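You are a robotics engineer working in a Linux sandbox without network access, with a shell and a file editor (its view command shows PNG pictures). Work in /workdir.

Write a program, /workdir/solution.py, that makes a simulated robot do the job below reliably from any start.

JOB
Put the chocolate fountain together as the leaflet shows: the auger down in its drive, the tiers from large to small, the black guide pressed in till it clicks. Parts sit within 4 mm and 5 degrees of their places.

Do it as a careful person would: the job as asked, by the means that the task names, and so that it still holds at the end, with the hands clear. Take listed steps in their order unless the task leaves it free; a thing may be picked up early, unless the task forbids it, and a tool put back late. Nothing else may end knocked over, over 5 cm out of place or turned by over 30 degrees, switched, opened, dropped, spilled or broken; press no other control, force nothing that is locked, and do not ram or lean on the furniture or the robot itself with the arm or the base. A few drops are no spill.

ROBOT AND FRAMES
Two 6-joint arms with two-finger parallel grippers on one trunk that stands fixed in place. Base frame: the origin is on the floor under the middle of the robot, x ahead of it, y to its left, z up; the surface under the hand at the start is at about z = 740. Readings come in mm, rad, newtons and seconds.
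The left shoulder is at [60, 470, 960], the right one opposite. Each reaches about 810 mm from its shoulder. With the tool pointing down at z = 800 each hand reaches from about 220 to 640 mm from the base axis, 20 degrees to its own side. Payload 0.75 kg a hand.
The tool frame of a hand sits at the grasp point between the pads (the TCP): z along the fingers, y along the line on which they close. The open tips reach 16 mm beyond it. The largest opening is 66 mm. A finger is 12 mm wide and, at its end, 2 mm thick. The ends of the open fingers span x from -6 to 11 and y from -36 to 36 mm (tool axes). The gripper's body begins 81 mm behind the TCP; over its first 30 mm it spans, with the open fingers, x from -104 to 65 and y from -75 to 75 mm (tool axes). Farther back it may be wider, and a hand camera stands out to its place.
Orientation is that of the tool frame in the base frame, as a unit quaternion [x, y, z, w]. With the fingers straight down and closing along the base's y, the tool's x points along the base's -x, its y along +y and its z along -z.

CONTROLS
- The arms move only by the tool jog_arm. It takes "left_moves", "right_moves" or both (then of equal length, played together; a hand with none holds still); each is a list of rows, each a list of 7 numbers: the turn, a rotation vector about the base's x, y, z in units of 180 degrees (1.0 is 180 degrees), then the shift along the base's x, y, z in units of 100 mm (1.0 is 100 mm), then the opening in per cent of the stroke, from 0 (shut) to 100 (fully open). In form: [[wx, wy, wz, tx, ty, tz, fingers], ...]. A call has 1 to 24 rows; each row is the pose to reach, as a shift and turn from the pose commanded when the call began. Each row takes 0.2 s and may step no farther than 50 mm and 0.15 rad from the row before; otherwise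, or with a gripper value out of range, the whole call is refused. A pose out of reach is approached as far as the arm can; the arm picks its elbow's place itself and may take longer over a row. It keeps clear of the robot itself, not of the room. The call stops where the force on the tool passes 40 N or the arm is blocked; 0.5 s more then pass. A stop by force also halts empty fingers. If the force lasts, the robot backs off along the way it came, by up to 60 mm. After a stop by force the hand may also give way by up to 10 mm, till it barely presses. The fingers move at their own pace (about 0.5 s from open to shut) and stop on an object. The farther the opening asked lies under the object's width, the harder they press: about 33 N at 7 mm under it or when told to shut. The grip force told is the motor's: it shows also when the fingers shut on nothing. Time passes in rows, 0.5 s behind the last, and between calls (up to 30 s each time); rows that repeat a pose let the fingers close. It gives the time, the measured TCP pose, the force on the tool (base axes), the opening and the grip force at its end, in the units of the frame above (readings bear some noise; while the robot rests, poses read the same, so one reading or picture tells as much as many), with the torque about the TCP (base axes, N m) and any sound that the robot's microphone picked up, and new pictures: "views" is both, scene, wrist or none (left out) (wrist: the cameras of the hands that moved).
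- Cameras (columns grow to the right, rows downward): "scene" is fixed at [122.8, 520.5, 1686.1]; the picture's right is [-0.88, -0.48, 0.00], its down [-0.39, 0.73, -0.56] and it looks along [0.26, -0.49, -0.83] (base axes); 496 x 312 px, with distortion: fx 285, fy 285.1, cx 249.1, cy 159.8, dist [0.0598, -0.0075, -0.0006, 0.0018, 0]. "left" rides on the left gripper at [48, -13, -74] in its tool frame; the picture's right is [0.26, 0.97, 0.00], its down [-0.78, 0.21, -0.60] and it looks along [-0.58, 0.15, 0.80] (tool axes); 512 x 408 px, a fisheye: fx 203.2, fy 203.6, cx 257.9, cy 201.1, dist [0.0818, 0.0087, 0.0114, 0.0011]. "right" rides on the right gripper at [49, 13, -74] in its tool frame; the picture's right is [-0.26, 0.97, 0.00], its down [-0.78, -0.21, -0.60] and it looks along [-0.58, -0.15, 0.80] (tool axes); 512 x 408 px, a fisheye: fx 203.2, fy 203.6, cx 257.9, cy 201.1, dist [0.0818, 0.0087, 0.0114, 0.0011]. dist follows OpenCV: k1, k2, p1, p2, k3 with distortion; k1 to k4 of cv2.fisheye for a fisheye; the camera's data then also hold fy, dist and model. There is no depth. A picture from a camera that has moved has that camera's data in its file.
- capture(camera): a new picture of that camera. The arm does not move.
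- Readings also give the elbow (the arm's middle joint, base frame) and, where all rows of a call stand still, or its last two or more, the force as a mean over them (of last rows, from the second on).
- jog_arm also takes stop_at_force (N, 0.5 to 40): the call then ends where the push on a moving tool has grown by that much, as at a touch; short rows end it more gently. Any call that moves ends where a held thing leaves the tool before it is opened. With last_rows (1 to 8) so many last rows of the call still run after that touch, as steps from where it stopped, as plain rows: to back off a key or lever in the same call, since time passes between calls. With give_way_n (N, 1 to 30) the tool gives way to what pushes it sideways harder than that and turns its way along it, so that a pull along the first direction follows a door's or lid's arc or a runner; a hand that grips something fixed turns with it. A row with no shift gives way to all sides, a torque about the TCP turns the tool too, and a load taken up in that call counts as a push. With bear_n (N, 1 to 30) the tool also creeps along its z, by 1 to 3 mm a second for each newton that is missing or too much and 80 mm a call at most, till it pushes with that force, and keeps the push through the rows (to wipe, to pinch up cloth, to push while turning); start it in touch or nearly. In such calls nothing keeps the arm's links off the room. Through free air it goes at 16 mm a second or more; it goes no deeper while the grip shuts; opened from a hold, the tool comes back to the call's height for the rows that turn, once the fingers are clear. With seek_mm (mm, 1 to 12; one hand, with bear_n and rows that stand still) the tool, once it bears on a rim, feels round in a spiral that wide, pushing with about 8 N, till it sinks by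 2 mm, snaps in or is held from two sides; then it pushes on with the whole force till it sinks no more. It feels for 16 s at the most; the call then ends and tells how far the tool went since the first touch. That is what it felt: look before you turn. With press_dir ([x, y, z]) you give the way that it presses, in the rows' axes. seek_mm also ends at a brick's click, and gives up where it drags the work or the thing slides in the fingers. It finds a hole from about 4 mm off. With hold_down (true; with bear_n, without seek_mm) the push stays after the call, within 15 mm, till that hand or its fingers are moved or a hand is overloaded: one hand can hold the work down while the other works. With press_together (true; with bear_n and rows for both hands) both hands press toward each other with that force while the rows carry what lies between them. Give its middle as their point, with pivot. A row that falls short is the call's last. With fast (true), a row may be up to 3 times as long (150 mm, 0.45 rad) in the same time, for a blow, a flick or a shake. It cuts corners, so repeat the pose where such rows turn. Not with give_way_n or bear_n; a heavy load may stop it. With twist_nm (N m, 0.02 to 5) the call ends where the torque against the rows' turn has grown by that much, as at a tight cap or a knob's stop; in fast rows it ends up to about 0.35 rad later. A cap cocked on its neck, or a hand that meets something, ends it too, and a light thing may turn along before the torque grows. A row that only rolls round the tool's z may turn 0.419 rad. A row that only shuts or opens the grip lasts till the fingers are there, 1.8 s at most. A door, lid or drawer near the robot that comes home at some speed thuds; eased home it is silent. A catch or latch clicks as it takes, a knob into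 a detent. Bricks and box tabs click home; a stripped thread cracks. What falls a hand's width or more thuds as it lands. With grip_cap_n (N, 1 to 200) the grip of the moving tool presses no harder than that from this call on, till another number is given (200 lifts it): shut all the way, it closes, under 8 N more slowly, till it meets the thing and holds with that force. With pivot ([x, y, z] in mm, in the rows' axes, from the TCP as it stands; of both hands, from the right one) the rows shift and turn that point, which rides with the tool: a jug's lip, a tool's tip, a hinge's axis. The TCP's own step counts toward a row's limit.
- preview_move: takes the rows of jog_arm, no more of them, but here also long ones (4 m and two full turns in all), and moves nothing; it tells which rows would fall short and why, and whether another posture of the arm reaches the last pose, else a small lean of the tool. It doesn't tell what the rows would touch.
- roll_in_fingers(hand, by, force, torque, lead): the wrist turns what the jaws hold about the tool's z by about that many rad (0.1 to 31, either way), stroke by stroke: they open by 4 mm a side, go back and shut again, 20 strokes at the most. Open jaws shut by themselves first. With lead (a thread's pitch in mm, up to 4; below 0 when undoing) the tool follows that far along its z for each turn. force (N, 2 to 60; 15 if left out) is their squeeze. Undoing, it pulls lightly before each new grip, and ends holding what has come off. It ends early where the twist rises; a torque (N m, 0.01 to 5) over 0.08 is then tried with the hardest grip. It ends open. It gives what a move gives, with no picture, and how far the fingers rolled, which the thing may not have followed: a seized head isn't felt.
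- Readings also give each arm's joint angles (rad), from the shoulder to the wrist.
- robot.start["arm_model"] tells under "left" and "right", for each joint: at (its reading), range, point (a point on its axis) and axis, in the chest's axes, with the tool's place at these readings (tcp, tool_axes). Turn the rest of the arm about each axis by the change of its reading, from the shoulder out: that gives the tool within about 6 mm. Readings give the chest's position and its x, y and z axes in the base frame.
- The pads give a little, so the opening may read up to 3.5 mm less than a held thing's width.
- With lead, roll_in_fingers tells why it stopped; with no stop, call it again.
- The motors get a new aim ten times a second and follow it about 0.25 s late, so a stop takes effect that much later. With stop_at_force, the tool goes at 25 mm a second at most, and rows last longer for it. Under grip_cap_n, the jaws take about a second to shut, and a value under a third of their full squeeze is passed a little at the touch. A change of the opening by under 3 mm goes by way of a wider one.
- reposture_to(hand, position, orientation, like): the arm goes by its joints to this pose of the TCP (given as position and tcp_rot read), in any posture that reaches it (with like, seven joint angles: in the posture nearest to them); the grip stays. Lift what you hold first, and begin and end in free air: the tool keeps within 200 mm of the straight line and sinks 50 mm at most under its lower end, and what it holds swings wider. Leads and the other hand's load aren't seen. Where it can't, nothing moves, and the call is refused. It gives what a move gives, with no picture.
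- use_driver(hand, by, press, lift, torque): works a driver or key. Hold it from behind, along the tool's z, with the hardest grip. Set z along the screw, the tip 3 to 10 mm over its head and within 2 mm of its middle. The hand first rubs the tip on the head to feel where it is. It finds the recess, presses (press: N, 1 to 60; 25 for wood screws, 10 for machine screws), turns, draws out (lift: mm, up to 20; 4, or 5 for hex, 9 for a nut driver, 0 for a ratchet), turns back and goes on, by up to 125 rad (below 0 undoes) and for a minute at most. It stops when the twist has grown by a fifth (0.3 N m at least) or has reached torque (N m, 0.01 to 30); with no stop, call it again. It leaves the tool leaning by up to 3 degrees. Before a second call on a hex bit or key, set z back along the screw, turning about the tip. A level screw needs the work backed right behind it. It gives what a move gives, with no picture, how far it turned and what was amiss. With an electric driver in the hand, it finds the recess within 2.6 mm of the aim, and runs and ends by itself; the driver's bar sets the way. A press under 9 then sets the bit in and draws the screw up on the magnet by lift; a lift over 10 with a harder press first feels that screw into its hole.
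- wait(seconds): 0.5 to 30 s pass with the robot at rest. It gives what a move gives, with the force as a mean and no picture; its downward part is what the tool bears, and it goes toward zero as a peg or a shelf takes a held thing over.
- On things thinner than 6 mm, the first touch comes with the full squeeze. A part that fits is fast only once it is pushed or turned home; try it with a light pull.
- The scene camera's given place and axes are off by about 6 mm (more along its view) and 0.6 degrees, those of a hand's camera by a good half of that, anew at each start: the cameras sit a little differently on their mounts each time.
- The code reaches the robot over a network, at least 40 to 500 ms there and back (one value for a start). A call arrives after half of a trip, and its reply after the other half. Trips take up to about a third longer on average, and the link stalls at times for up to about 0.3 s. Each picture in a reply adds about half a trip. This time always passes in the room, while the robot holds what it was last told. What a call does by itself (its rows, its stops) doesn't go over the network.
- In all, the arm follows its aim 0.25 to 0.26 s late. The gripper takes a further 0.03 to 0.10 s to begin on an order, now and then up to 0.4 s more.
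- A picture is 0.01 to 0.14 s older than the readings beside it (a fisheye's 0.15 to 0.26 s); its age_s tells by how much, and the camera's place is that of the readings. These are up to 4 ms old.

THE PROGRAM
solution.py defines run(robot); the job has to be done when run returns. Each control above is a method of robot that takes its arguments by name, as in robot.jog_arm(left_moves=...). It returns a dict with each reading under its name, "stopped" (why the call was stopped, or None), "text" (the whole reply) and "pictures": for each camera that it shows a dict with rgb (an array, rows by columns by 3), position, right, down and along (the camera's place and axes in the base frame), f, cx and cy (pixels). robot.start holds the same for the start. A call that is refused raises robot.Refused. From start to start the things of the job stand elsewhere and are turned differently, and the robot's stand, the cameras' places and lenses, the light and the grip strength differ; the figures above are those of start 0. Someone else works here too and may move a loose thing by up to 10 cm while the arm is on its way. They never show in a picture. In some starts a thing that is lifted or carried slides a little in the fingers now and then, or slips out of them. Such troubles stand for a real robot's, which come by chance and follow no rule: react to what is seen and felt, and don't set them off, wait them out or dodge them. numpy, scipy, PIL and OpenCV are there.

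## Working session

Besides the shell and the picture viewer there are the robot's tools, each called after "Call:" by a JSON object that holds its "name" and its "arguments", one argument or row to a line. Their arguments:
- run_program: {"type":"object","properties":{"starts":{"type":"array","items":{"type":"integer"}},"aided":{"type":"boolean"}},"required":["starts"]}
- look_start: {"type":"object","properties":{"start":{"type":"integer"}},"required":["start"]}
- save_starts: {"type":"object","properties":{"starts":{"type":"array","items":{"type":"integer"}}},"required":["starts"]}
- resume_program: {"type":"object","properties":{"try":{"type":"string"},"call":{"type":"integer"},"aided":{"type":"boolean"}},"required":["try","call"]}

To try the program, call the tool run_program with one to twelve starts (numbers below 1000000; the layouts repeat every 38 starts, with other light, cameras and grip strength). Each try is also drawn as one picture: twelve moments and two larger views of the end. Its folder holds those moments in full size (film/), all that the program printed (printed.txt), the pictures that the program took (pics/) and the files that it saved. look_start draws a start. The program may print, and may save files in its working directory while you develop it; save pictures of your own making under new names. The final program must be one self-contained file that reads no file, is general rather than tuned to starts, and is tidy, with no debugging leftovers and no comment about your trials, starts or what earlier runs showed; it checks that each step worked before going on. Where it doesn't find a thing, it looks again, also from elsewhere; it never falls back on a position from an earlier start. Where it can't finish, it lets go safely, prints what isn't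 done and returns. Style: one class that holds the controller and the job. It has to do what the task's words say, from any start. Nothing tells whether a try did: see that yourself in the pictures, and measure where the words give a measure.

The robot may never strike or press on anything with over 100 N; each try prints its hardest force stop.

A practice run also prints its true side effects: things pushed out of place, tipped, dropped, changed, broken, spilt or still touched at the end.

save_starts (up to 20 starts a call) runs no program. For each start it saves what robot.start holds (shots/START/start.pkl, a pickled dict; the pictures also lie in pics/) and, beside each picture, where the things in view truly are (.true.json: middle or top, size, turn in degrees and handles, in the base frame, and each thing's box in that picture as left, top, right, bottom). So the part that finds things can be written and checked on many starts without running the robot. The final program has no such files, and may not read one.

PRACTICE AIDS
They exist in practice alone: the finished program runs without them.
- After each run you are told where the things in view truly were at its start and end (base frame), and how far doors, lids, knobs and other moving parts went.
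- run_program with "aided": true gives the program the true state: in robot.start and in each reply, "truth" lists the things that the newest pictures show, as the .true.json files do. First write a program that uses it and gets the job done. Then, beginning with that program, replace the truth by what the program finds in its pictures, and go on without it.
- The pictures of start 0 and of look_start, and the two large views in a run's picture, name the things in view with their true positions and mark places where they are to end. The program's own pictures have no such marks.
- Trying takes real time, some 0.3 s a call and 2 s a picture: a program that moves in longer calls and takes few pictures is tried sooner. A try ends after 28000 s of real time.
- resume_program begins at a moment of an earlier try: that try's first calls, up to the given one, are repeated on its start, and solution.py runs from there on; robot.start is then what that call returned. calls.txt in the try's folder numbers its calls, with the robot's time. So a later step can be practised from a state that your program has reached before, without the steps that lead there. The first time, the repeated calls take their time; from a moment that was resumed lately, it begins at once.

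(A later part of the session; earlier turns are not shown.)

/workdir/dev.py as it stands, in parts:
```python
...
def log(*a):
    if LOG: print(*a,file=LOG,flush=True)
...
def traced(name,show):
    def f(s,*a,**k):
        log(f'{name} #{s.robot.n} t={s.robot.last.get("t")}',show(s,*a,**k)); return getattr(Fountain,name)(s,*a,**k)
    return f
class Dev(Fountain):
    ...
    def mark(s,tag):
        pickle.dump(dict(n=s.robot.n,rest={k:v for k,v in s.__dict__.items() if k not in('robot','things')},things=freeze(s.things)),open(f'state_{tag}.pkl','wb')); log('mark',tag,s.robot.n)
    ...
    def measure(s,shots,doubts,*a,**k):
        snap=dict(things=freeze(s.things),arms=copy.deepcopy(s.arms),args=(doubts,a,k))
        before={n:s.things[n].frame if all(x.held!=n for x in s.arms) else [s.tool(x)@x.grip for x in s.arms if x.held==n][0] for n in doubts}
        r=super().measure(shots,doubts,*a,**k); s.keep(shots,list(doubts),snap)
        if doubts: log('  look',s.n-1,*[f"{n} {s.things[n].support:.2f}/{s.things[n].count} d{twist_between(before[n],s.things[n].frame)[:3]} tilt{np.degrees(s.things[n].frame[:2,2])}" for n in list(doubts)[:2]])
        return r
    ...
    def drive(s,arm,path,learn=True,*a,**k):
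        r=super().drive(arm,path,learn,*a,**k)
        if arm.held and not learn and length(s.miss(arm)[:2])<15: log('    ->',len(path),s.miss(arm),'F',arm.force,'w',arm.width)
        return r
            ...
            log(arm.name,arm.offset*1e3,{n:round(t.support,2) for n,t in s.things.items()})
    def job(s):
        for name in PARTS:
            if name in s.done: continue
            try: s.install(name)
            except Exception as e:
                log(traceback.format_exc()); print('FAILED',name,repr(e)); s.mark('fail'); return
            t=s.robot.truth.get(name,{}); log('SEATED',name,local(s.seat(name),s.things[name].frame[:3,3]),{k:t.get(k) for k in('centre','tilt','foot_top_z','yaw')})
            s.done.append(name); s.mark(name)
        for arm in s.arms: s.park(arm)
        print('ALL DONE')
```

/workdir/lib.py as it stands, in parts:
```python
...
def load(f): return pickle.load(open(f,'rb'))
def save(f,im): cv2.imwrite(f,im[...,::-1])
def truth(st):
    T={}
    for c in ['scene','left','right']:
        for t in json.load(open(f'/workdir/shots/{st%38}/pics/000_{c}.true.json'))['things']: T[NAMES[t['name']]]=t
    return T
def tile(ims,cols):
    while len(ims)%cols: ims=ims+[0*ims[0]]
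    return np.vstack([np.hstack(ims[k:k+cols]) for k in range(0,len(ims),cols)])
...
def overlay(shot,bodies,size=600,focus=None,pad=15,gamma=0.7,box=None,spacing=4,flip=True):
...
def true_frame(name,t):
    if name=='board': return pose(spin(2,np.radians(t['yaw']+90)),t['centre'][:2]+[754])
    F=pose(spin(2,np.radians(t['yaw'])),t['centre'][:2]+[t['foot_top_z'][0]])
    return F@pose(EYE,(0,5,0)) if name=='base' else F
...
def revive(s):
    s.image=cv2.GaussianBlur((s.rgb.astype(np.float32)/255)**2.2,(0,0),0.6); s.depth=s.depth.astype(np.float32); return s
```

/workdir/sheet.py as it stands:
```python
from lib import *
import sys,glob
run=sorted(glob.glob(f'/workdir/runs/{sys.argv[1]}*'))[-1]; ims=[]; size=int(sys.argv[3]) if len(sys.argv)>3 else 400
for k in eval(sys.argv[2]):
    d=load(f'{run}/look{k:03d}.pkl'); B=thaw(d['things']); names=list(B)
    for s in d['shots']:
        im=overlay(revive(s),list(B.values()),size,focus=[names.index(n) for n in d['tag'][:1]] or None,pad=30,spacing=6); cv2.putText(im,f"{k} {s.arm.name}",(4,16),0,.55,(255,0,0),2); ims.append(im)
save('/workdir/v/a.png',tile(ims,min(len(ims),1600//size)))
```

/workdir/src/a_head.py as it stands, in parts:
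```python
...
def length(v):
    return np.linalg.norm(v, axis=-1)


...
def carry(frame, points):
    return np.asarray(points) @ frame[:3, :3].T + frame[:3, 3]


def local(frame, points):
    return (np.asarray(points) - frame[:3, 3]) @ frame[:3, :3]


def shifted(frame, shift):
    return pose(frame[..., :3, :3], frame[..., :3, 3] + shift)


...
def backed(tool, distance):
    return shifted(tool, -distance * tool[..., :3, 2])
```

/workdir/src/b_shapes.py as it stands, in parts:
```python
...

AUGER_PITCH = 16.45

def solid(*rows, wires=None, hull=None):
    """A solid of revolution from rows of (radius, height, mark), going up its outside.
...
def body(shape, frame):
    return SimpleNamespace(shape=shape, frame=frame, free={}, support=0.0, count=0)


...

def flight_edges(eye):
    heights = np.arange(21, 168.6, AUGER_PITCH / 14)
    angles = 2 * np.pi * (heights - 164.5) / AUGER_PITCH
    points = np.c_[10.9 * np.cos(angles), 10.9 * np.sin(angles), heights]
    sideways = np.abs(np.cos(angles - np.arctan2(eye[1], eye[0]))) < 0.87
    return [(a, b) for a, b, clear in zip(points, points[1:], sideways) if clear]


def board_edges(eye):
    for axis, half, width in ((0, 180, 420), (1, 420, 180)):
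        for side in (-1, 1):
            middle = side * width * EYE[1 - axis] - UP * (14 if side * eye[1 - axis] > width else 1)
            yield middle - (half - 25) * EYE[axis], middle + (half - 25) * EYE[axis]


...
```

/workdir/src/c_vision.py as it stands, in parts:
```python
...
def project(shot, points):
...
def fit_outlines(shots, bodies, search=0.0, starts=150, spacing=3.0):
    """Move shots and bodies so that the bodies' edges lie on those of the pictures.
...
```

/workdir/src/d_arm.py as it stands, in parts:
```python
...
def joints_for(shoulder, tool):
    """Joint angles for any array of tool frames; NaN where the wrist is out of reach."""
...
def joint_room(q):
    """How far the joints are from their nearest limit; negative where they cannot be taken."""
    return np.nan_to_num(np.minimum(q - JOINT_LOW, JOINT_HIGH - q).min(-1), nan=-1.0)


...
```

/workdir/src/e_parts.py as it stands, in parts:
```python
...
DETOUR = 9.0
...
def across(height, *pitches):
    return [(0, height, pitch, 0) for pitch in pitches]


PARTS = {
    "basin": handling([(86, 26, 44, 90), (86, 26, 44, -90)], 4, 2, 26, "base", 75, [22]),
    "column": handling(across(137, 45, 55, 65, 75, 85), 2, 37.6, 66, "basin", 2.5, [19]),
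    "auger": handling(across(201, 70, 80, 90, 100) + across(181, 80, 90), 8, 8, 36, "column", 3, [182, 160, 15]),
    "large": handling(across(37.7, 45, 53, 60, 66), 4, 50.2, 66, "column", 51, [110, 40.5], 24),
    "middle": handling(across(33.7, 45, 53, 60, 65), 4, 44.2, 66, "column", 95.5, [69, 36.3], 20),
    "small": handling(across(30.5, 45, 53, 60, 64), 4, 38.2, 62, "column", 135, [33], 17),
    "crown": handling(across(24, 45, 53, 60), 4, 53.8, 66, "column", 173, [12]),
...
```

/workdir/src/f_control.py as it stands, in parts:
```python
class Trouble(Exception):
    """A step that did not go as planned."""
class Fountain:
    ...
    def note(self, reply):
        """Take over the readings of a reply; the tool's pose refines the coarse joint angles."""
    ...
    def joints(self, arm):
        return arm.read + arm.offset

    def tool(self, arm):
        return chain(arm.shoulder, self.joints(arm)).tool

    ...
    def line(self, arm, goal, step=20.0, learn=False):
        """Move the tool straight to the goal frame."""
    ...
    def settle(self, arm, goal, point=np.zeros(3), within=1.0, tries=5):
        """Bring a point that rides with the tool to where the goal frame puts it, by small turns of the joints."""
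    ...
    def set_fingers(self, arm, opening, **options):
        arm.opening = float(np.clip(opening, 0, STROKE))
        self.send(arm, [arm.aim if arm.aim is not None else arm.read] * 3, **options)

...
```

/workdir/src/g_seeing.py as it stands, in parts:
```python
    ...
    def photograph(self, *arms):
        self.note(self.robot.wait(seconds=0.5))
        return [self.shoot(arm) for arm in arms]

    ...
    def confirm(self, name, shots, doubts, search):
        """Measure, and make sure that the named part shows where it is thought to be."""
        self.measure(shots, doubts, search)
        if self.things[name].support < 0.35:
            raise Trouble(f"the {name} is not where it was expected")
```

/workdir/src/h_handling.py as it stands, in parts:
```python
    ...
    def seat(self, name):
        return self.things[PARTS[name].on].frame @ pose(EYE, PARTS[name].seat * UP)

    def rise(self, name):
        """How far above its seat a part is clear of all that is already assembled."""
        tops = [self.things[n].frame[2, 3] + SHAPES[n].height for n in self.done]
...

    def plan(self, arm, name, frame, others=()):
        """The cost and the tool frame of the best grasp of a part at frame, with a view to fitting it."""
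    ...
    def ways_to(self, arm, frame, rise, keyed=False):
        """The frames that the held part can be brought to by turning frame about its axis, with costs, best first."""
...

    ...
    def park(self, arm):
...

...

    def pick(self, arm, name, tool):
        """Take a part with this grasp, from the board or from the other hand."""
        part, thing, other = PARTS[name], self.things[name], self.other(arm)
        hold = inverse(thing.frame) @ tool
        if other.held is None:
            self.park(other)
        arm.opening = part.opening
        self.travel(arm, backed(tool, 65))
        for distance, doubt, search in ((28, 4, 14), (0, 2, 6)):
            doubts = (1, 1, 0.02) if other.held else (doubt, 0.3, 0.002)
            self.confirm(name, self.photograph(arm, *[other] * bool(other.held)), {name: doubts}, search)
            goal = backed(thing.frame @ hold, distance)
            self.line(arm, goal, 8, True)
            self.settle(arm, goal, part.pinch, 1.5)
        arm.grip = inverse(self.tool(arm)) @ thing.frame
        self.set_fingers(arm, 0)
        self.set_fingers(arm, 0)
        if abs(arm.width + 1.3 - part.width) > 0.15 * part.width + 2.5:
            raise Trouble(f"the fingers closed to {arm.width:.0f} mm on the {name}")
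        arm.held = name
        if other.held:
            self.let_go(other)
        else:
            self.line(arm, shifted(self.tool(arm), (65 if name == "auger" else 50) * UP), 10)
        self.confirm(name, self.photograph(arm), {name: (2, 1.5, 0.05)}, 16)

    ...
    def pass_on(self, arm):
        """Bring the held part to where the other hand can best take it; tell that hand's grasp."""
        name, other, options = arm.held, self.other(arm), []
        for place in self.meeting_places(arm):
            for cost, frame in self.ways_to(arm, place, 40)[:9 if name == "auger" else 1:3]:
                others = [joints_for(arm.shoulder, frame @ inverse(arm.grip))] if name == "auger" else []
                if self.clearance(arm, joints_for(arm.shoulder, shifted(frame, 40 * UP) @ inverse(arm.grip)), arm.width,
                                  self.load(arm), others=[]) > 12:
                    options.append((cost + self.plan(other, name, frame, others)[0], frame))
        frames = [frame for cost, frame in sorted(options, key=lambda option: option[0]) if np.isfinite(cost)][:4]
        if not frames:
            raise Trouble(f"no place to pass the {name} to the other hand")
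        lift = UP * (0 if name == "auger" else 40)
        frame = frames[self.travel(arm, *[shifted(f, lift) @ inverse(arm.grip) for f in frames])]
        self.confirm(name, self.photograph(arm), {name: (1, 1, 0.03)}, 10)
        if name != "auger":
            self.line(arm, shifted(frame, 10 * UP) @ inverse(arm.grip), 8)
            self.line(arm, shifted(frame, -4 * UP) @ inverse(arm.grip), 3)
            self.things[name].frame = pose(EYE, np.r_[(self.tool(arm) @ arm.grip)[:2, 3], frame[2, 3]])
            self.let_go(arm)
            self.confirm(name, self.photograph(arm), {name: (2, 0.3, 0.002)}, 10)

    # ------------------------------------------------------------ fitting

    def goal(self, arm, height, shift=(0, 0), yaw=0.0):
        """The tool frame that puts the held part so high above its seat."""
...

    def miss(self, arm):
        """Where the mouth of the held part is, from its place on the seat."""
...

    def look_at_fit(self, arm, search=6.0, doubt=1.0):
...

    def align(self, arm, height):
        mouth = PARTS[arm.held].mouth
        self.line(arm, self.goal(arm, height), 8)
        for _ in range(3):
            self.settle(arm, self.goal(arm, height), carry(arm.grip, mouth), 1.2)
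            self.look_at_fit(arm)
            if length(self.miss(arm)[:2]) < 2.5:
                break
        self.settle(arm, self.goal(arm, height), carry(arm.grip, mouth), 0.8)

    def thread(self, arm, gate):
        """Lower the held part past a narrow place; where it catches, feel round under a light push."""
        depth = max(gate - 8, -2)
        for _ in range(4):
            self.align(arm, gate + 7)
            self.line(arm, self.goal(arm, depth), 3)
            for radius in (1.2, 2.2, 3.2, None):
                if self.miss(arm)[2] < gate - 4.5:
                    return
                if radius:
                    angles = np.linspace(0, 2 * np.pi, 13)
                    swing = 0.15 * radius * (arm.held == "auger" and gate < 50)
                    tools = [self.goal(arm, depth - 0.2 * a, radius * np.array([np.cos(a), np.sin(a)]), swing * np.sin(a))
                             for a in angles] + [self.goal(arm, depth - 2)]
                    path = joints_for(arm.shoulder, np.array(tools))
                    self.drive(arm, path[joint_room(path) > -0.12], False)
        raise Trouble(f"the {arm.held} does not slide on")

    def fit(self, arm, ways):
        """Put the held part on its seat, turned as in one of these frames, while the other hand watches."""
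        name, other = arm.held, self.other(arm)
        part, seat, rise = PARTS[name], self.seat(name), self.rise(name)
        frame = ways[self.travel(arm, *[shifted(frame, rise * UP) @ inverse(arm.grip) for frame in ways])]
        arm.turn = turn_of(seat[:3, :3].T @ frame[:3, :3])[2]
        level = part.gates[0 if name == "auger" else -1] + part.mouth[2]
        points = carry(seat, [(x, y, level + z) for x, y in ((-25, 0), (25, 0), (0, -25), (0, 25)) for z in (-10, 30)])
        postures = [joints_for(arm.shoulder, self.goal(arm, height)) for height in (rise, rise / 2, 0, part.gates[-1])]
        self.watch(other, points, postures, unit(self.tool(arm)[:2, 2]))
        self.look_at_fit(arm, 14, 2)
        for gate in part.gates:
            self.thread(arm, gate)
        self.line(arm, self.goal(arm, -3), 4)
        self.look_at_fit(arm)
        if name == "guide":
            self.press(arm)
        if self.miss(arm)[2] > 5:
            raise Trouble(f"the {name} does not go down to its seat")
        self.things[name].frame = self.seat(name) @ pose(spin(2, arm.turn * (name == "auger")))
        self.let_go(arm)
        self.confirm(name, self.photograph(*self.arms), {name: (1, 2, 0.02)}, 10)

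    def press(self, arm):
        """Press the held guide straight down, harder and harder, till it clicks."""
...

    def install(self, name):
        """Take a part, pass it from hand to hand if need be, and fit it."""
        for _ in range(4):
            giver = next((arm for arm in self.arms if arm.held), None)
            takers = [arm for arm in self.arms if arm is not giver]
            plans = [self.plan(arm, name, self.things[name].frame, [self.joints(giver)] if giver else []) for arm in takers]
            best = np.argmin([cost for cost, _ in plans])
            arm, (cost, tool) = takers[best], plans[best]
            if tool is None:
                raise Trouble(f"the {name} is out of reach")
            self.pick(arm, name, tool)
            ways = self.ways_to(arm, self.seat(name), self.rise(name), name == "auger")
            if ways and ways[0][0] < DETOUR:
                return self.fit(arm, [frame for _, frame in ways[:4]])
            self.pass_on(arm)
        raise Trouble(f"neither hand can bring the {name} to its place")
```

View /workdir/v/a.png

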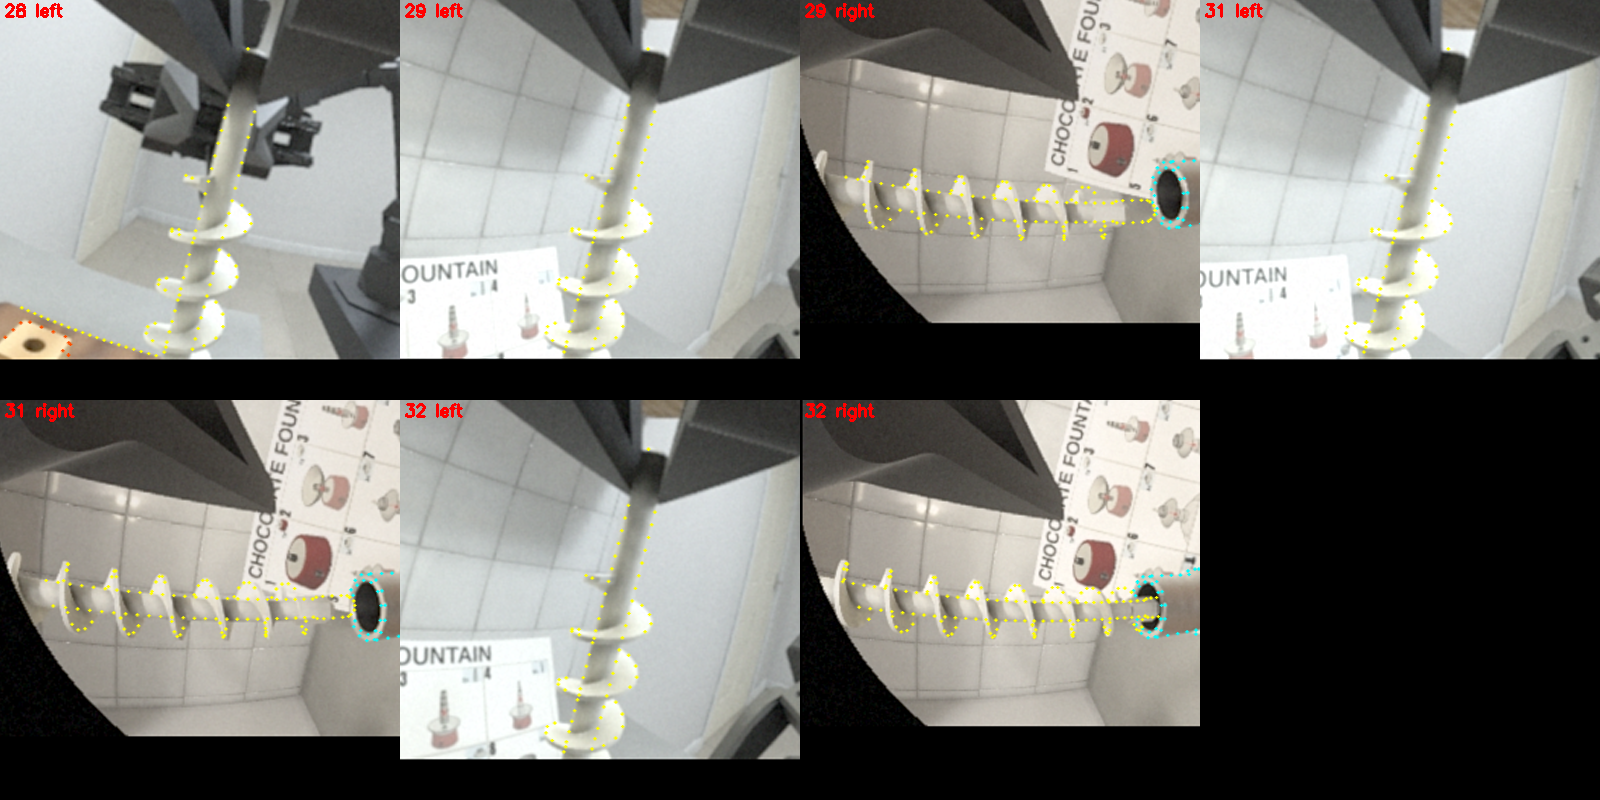

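```bash
cd /workdir && cat > t1.py <<'EOF'
from lib import *
import lib
def mk(pitch,z0,lo=21,r=10.9):
    def fe(eye):
        h=np.arange(lo,168.6,pitch/14); a=2*np.pi*(h-z0)/pitch
        p=np.c_[r*np.cos(a),r*np.sin(a),h]; sw=np.abs(np.cos(a-np.arctan2(eye[1],eye[0])))<0.87
        return [(u,v) for u,v,c in zip(p,p[1:],sw) if c]
    s=copy.copy(SHAPES['auger']); s.wires=fe; return s
D=[load(f'/workdir/runs/021_start0/look{k:03d}.pkl') for k in (26,27,29,30,31)]
def run(shape,show=False):
    tot=0; ims=[]; out=[]
    for d in D:
        shots=[revive(copy.copy(s)) for s in d['shots']]; t=d['truth']['auger']; F=d['things']['auger'][1].copy()
        dz=t['centre'][2]-carry(F,[0,0,103.4])[2]
        b=body(shape,shifted(F,dz*UP)); b.free={'a':np.diag([1.5,1.5,1,.01,.01,.01])}
        for i,s in enumerate(shots):
            if s.arm.held: s.frame=shifted(s.frame,dz*UP)
            s.free={i:np.diag([1,1,1,.003,.003,.003])}
        r=fit_outlines(shots,[b],4,20); tot+=r.score; out.append(round(b.support,2))
        if show: ims+=[overlay(s,[b],400,focus=[0],spacing=5) for s in shots]
    if show: save('v/a.png',tile(ims[:4]+ims[4:8],4))
    return round(tot),out
for pitch in (15.8,16,16.2,16.45,16.7,16.9,17.1):
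    print(pitch,[run(mk(pitch,z0))[0] for z0 in (162.5,163.5,164.5,165.5,166.5)])
EOF
python t1.py
```

```text
15.8 [1184, 1216, 1132, 1063, 1086]
16 [1192, 1283, 1231, 1190, 1177]
16.2 [1249, 1247, 1161, 1140, 1224]
16.45 [1179, 1230, 1205, 1133, 1144]
16.7 [1097, 1102, 1145, 1125, 1061]
16.9 [1054, 1000, 1020, 1115, 1061]
17.1 [966, 1042, 1014, 1014, 1010]
```

```bash
cd /workdir && cat > t2.py <<'EOF'
exec(open('t1.py').read().split('for pitch in')[0])
best=[]
for pitch in (15.9,16,16.1,16.2,16.3):
    row=[run(mk(pitch,z0,24))[0] for z0 in (162.6,163,163.4,163.8,164.2)]; print(pitch,row)
d=D[4]; s=revive(copy.copy(d['shots'][1])); t=d['truth']['auger']; F=d['things']['auger'][1].copy(); dz=t['centre'][2]-carry(F,[0,0,103.4])[2]
b=body(mk(16.1,163.5,24),shifted(F,dz*UP)); b.free={'a':np.diag([1.5,1.5,1,.01,.01,.01])}; fit_outlines([s],[b],4,20); print(b.support,carry(b.frame,[0,0,103.4]))
uv=project(s,carry(b.frame,[(0,0,25),(0,0,95)]))
save('v/a.png',tile([overlay(s,[b],750,box=(*p,48),spacing=4,gamma=1.8) for p in uv[::-1]],2))
EOF
python t2.py
```

```text
15.9 [1168, 1211, 1267, 1190, 1207]
16 [1238, 1249, 1171, 1235, 1260]
16.1 [1225, 1166, 1246, 1231, 1166]
16.2 [1211, 1211, 1223, 1183, 1217]
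16.3 [1156, 1222, 1269, 1201, 1209]
0.5725233949787172 [ 556.6   84.4 1141.1]
```

View /workdir/v/a.png

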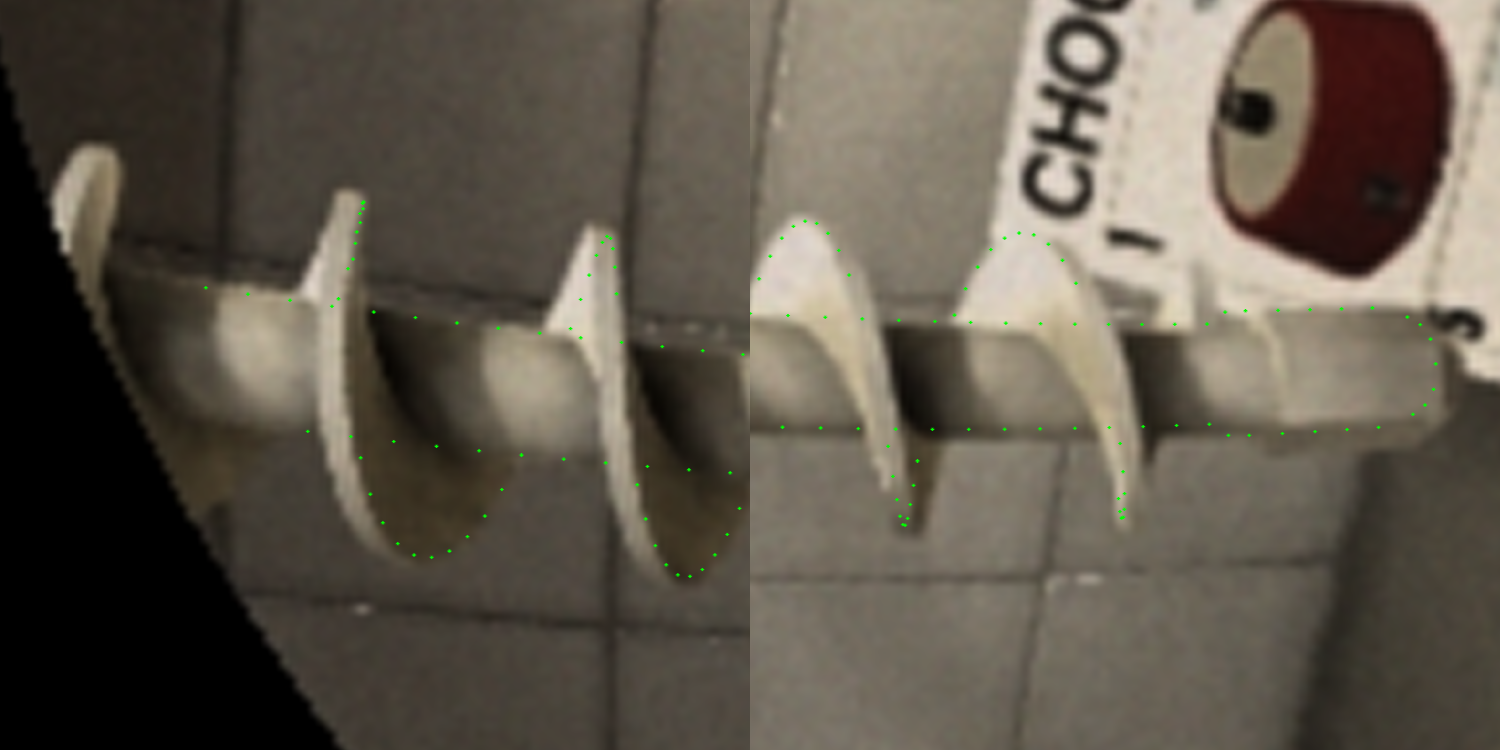

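```bash
cd /workdir && cat > t2.py <<'EOF'
exec(open('t1.py').read().split('for pitch in')[0])
def mk2(pitch,z0,th,r=11,rs=4):
    def fe(eye):
        h=np.arange(z0+4-9*pitch,z0+4.1,pitch/14); a=2*np.pi*(h-z0)/pitch
        p=np.c_[r*np.cos(a),r*np.sin(a),h]; c=np.cos(a-np.arctan2(eye[1],eye[0]))
        return [(u+s*UP,v+s*UP) for u,v,k in zip(p,p[1:],c) for s in (-th,th) if abs(k)<0.87 and (s*(eye[2]-u[2])>0)==(k<0)]
    s=solid((0, 0, -2), (3.5, 0, 0), (5, 2.5, 0), (5, 16.5, 0), (rs, 17, -1), (rs, 206.7, 0),(0, 206.7, -1)); s.wires=fe; return s
for pitch in (15.9,16,16.1,16.2):
    print(pitch,[run(mk2(pitch,z0,.9))[0] for z0 in (163,163.5,164,164.5,165)])
print([run(mk2(16,164,th))[0] for th in (.5,.7,.9,1.1,1.3)],[run(mk2(16,164,.9,r))[0] for r in (10.6,10.8,11,11.2,11.5)],[run(mk2(16,164,.9,11,r))[0] for r in (3.8,4,4.2)],run(mk2(16,164,.9)))
EOF
python t2.py
```

```text
15.9 [1130, 1128, 1125, 1119, 1104]
16 [1141, 1153, 1146, 1132, 1121]
16.1 [1153, 1152, 1154, 1150, 1146]
16.2 [1157, 1165, 1162, 1163, 1164]
[1127, 1156, 1146, 1090, 1035] [1126, 1125, 1146, 1145, 1084] [1170, 1146, 1082] (1146, [0.68, 0.65, 0.58, 0.55, 0.52])
```

```bash
cd /workdir && sed -i 's/(s\*(eye\[2\]-u\[2\])>0)==(k<0)\]/((s*(eye[2]-u[2])>0) if k<0 else s<0 or eye[2]<u[2]-5)]/' t2.py && python t2.py
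```

```text
15.9 [1205, 1202, 1200, 1207, 1199]
16 [1214, 1228, 1230, 1216, 1215]
16.1 [1233, 1275, 1271, 1228, 1222]
16.2 [1238, 1251, 1296, 1292, 1270]
[1236, 1240, 1230, 1161, 1084] [1189, 1220, 1230, 1233, 1201] [1258, 1230, 1176] (1230, [0.69, 0.65, 0.59, 0.56, 0.55])
```

```bash
cd /workdir && python - <<'EOF'
def sub(f,a,b):
    s=open(f).read(); assert s.count(a)>=1,(f,a); open(f,'w').write(s.replace(a,b,1))
s=open('src/b_shapes.py').read()
i,j=s.index('def flight_edges'),s.index('def board_edges')
s=s[:i]+'''def flight_edges(eye):
    heights = np.arange(23, 168.1, AUGER_PITCH / 14)
    angles = 2 * np.pi * (heights - 164) / AUGER_PITCH
    points = np.c_[11 * np.cos(angles), 11 * np.sin(angles), heights]
    for a, b, nearness in zip(points, points[1:], np.cos(angles - np.arctan2(eye[1], eye[0]))):
        below = eye[2] < a[2]
        lower, upper = nearness > 0 or below, (nearness > 0) == below
        for lift in [-0.7] * int(lower) + [0.7] * int(upper):
            if abs(nearness) < 0.87:
                yield a + lift * UP, b + lift * UP


'''+s[j:]
s=s.replace('AUGER_PITCH = 16.45','AUGER_PITCH = 16.15')
open('src/b_shapes.py','w').write(s)
s=open('src/h_handling.py').read()
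i,j=s.index('    def align(self'),s.index('    def fit(self')
s=s[:i]+'''    def align(self, arm, height):
        mouth = PARTS[arm.held].mouth
        self.lower(arm, height + 1)
        for _ in range(3):
            self.settle(arm, self.goal(arm, height), carry(arm.grip, mouth), 1.2)
            self.look_at_fit(arm)
            if length(self.miss(arm)[:2]) < 2.5:
                break
        self.settle(arm, self.goal(arm, height), carry(arm.grip, mouth), 0.8)

    def feel_round(self, arm, height, radius, swing):
        """Circle once with the held part under a light push, turning it to and fro by `swing`."""
        tools = [self.goal(arm, height - 0.2 * a, radius * np.array([np.cos(a), np.sin(a)]), swing * np.sin(a))
                 for a in np.linspace(0, 2 * np.pi, 13)] + [self.goal(arm, height - 2)]
        path = joints_for(arm.shoulder, np.array(tools))
        self.drive(arm, path[joint_room(path) > -0.12], False)

    def lower(self, arm, height, gate=None):
        """Lower the held part in short strokes, feeling round where it catches; tell whether it got there.

        With a gate, it has got there once it is clearly below that height.
        """
        while self.miss(arm)[2] > height + 4:
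            aim = max(self.miss(arm)[2] - 13, height)
            enough = gate - 4 if gate is not None and aim == height else aim + 5
            self.line(arm, self.goal(arm, aim), 3.5)
            for radius in (1.2, 2.2, 3.2):
                if self.miss(arm)[2] > enough:
                    self.feel_round(arm, aim, radius, 0.15 * radius * (arm.held == "auger" and aim < 30))
            if self.miss(arm)[2] > enough or aim == height:
                return self.miss(arm)[2] <= enough
        return True

    def thread(self, arm, gate):
        """Bring the held part past a narrow place."""
        for _ in range(4):
            self.align(arm, gate + 7)
            if self.lower(arm, max(gate - 8, -2), gate):
                return
        raise Trouble(f"the {arm.held} does not slide on")

'''+s[j:]
s=s.replace('''        self.look_at_fit(arm, 14, 2)
''','''        self.look_at_fit(arm, 7 if name == "auger" else 14, 2)
''').replace('''        self.line(arm, self.goal(arm, -3), 4)
''','''        self.lower(arm, 1)
        self.line(arm, self.goal(arm, -3), 4)
''')
open('src/h_handling.py','w').write(s)
sub('src/e_parts.py','[182, 160, 15]','[182, 158, 15]')
sub('dev.py',"""t={s.robot.last.get("t")}'""","""'""")
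EOF
```

```text
(no output)
```

Call:
{"name": "run_program", "arguments": {
  "starts": [0],
  "aided": true
}}

```text
start 0: the program ran to its end; ended at 437 s after 218 calls; force stops 0; side effects: none; picture: runs/022_start0/film.png
truly, at the start (base frame, mm): fountain base middle [554.0, 87.0, 802.0], turned -89.0 degrees; fountain basin middle [559.0, 366.0, 773.0], turned 155.0 degrees; fountain column middle [656.0, -197.0, 846.0], turned -173.0 degrees; fountain auger middle [557.0, -228.0, 861.0], turned -89.0 degrees; large tier middle [398.0, -258.0, 775.0], turned 96.0 degrees; middle tier middle [349.0, 81.0, 772.0], turned -112.0 degrees; small tier middle [341.0, -101.0, 771.0], turned 159.0 degrees; fountain crown middle [355.0, 387.0, 768.0], turned 10.0 degrees; auger guide middle [372.0, 297.0, 771.0], turned -134.0 degrees; walnut serving board middle [474.0, 85.0, 747.0], turned -89.0 degrees; auger holder middle [557.0, -228.0, 776.0], turned -89.0 degrees
truly, at the end (base frame, mm): fountain base middle [554.0, 87.0, 802.0], turned -89.0 degrees; fountain basin middle [560.0, 87.0, 848.0], turned 143.0 degrees; fountain column middle [560.0, 87.0, 924.0], turned -178.0 degrees; fountain auger middle [559.0, 87.0, 940.0], turned -24.0 degrees; large tier middle [430.0, -168.0, 775.0], turned 115.0 degrees; middle tier middle [349.0, 81.0, 772.0], turned -112.0 degrees; small tier middle [340.0, -101.0, 771.0], turned 160.0 degrees; fountain crown middle [355.0, 387.0, 768.0], turned 10.0 degrees; auger holder middle [557.0, -228.0, 776.0], turned -89.0 degrees; walnut serving board middle [474.0, 85.0, 747.0], turned -89.0 degrees; fountain leaflet middle [800.0, 33.0, 873.0], turned -90.0 degrees
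FAILED large Trouble('the right arm was stopped: stopped in row 11 (right hand): the held thing left the tool; the commanded pose is now the measured one')
```

```bash
cd /workdir && sed -n '/^fit.*auger/,/Traceback/p' runs/022_start0/log.txt | cut -c1-170
```

```text
fit #132  auger left width 6.7
  watch True [-112.6  -89.1   68.1]
  look 29 auger 0.47/419 d[ 3.2  3.6 -3.7] tilt[-0.2 -0.5] column 0.84/242 d[ 0.2  0.9 -0.1] tilt[-0.2 -0.2]
thread #138  182
    -> 5 [ -0.6  -2.3 191.8] F [-0.3  0.8 -1.7] w 6.7
  look 30 auger 0.62/436 d[-3.7 -3.6  4.9] tilt[0.3 0.2] column 0.83/242 d[ 0.1 -0.3 -0.1] tilt[-0.2 -0.2]
  look 31 auger 0.66/452 d[-1.4 -1.   0.3] tilt[ 0.1 -1.2] column 0.83/239 d[ 0.  -0.2 -0. ] tilt[-0.2 -0.1]
  look 32 auger 0.66/457 d[-0.2 -0.  -0.1] tilt[ 0.1 -0.9] column 0.84/236 d[0. 0. 0.] tilt[-0.1 -0.1]
    -> 6 [  0.   -0.4 179.4] F [ 1.2 -0.5 -1.5] w 6.7
    -> 4 [  0.9   0.2 172.6] F [ 6.8 -2.5  2.3] w 6.7
thread #168  158
    -> 4 [  2.    0.8 166.4] F [ 3.5 -1.2  1.5] w 6.7
  look 33 auger 0.67/475 d[0.3 0.2 0.1] tilt[-0.  -0.2] column 0.83/239 d[ 0. -0.  0.] tilt[-0.1 -0.2]
    -> 6 [  0.7   2.4 151.7] F [ 6.2 -1.7  2.2] w 6.7
thread #175  15
    -> 6 [  0.4   1.5 137.2] F [ 7.2 -2.8  1. ] w 6.7
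    -> 6 [  2.    1.7 126.7] F [ 3.7 -2.5 -0.2] w 6.7
    -> 6 [  2.8   1.5 118.1] F [ 3.7 -1.9  1.1] w 6.7
    -> 6 [  2.4   2.3 110.7] F [ 3.3 -0.7  1.6] w 6.7
    -> 14 [ -0.2   0.6 104.3] F [-1.1  0.  -2.1] w 6.7
    -> 6 [ 2.2  1.  97. ] F [ 2.7 -1.9  0.6] w 6.7
    -> 14 [ 2.6  1.9 90.8] F [ 1.7 -0.5 -0.2] w 6.7
    -> 6 [ 1.5  0.9 80.7] F [ 2.3 -1.1  1.4] w 6.7
    -> 6 [ 1.   2.1 69.1] F [ 1.1 -0.5  1. ] w 6.7
    -> 6 [ 2.1  1.8 59.6] F [ 3.3 -2.   0.4] w 6.7
    -> 6 [ 1.6  2.6 49. ] F [ 0.   1.  -0.5] w 6.7
    -> 6 [ 1.7  2.  38.7] F [ 3.7 -3.2  0.5] w 6.7
    -> 6 [ 1.   1.2 27.1] F [ 2.7 -2.4  1.1] w 6.7
    -> 4 [-0.2 -0.5 22. ] F [ 2.3 -1.  -1.5] w 6.7
  look 34 auger 0.72/90 d[-0.1  2.3 -1.2] tilt[ 0.2 -1. ] column 0.77/377 d[-0.1  0.6 -0. ] tilt[-0.3 -0.2]
    -> 6 [ 0.   0.7 10.1] F [ 2.4 -2.1  1.1] w 6.7
    -> 5 [1.7 2.4 3. ] F [ 1.8 -0.9  0.2] w 6.7
    -> 4 [2.9 2.6 2.2] F [ 5.1 -3.3  3.3] w 6.7
  look 35 auger 0.83/28 d[-1.2  1.4 -0.4] tilt[-0.1  0.2] column 0.81/424 d[ 0.3 -0.2  0. ] tilt[-0.2 -0.3]
let_go #199  auger 6.7
  look 36 auger 0.73/56 d[ 0.1 -0.2  1.8] tilt[-0.4 -0.2]
SEATED auger [0.2 0.1 1.8] {'centre': [559.0, 87.0, 940.0], 'tilt': 0, 'foot_top_z': [837.0, 1044.0], 'yaw': -24.0}
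mark auger 204
pick #204  large right pitch 45 az -54 at [ 398. -258.  754.]
  look 37 large 0.82/343 d[-2.   0.7 -0.1] tilt[-0.1  0. ]
  look 38 large 0.82/400 d[-0.4  0.3  0.1] tilt[-0.1 -0. ]
  look 39 large 0.74/453 d[ 0.6 -1.1 -0.8] tilt[ 0.  -0.5]
pass_on #217  right
  [218 jog_arm t=437.2] stopped in row 11 (right hand): the held thing left the tool; the commanded pose is now the measured one {}
Traceback (most recent call last):
```

```bash
cd /workdir && python sheet.py 022 "[37,38,39]" 530; python - <<'EOF'
from lib import *
d=load('/workdir/runs/022_start0/look039.pkl'); a=d['arms'][1]; print(a.width,a.force); g=a.grip; print(local(g,PARTS['large'].pinch), d['truth']['large'])
EOF
tail -8 runs/022_start0/calls.txt
```

```text
48.7 [ 0.7 -0.2 -1.6]
[ 0.1 -0.6 39.1] {'name': 'large tier', 'centre': [399.0, -257.0, 824.0], 'size': [142.0, 142.0, 41.0], 'yaw': 96.0, 'tilt': 0, 'foot_top_z': [803.0, 845.0]}
211 423.3 s capture
212 426.2 s jog_arm
213 427.8 s jog_arm
214 429.2 s jog_arm
215 432.0 s jog_arm
216 433.4 s wait
217 433.7 s capture
218 437.2 s jog_arm
```

View /workdir/v/a.png

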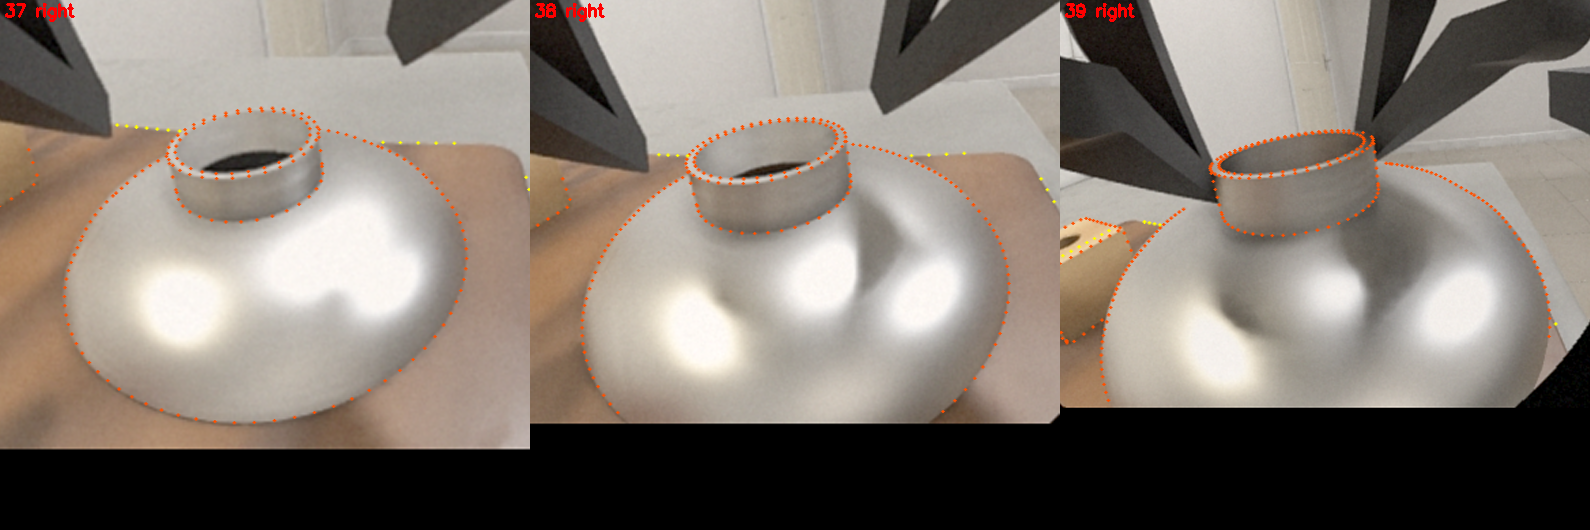

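```bash
cd /workdir && python - <<'EOF'
def sub(f,a,b):
    s=open(f).read(); assert s.count(a)>=1,(f,a); open(f,'w').write(s.replace(a,b,1))
s=open('src/h_handling.py').read()
i=s.index('    def install(self')
open('src/h_handling.py','w').write(s[:i].rstrip()+'\n')
sub('src/h_handling.py','''            self.confirm(name, self.photograph(arm), {name: (2, 0.3, 0.002)}, 10)
''','''            self.confirm(name, self.photograph(arm), {name: (2, 0.3, 0.002)}, 10)
            self.line(arm, shifted(self.tool(arm), 30 * UP))
''')
sub('src/h_handling.py','''        self.confirm(name, self.photograph(*self.arms), {name: (1, 2, 0.02)}, 10)
''','''        self.confirm(name, self.photograph(*self.arms), {name: (1, 2, 0.02)}, 10)
        self.done.append(name)
''')
sub('src/e_parts.py','"column", 3, [182, 158, 15]','"column", 5, [180, 156, 13]')
sub('src/e_parts.py','across(37.7,','across(36.7,')
sub('src/e_parts.py','across(33.7,','across(32.7,')
sub('src/e_parts.py','across(30.5,','across(29.5,')
open('src/j_job.py','w').write('''
    # ------------------------------------------------------------ the job

    def advance(self, name):
        """Take the next step with a part: take it, fit it, or pass it to the other hand."""
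        holder = next((arm for arm in self.arms if arm.held), None)
        if holder:
            ways = self.ways_to(holder, self.seat(name), self.rise(name), name == "auger")
            if ways and ways[0][0] < DETOUR:
                return self.fit(holder, [frame for _, frame in ways[:4]])
            self.pass_on(holder)
            if not holder.held:
                return None
        takers = [arm for arm in self.arms if arm is not holder]
        plans = [self.plan(arm, name, self.things[name].frame, [self.joints(holder)] if holder else []) for arm in takers]
        best = np.argmin([cost for cost, _ in plans])
        if plans[best][1] is None:
            raise Trouble(f"the {name} is out of reach")
        return self.pick(takers[best], name, plans[best][1])

    def recover(self, name):
        """After a mishap: draw a held part clear, or draw the empty hands back and look for the part."""
        self.note(self.robot.wait(seconds=1.0))
        for arm in self.arms:
            if arm.held and not self.grips(arm, name):
                arm.held = None
            if arm.held:
                if length(self.miss(arm)[:2]) < 15 and self.miss(arm)[2] < self.rise(name) - 10:
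                    self.line(arm, shifted(self.tool(arm), (self.rise(name) - self.miss(arm)[2]) * UP), 8)
                self.measure(self.photograph(arm), {name: (3, 3, 0.1)}, 20)
            elif arm.opening == 0:
                self.set_fingers(arm, PARTS[name].opening)
                self.line(arm, backed(self.tool(arm), 50), 10)
        if not any(arm.held for arm in self.arms):
            self.locate(name)

    def install(self, name):
        mishaps = 0
        for _ in range(20):
            try:
                if mishaps % 2:
                    mishaps += 1
                    self.recover(name)
                self.advance(name)
            except Trouble as trouble:
                print(f"{name}: {trouble}")
                mishaps += 1 + mishaps % 2
            if name in self.done or mishaps > 8:
                break
        return name in self.done
''')
sub('src/h_handling.py','''        if abs(arm.width + 1.3 - part.width) > 0.15 * part.width + 2.5:
''','''        if not self.grips(arm, name):
''')
sub('src/h_handling.py','''    def pick(self, arm, name, tool):''','''    def grips(self, arm, name):
        return arm.width > 0.8 and abs(arm.width + 1.3 - PARTS[name].width) < 0.15 * PARTS[name].width + 3.5

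    def pick(self, arm, name, tool):''')
s=open('dev.py').read()
i=s.index('    def job(s)')
s=s[:i]+'''    def locate(s,name):
        s.robot.capture(camera='scene'); t=s.robot.truth[name]; log('LOCATE',name,t)
        if t['tilt']>5: raise SystemExit(f'{name} tilted {t}')
        s.things[name].frame=true_frame(name,t)
    def advance(s,name):
        try: return super().advance(name)
        except Trouble as e: log('TROUBLE',name,e); raise
    def job(s):
        for name in PARTS:
            if name in s.done: continue
            try: ok=s.install(name)
            except BaseException as e: log(traceback.format_exc()); print('CRASH',name,repr(e)); ok=False
            if not ok: print('FAILED',name); s.mark('fail'); break
            t=s.robot.truth.get(name,{}); log('SEATED',name,local(s.seat(name),s.things[name].frame[:3,3]),{k:t.get(k) for k in('centre','tilt','foot_top_z','yaw')})
            s.mark(name); log('wall',round(time.time()-T0),'cpu',round(time.process_time()))
        else:
            for arm in s.arms: s.park(arm)
            print('ALL DONE')
        print('wall',round(time.time()-T0),'cpu',round(time.process_time()))
T0=time.time()
'''
open('dev.py','w').write(s)
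EOF
```

```text
(no output)
```

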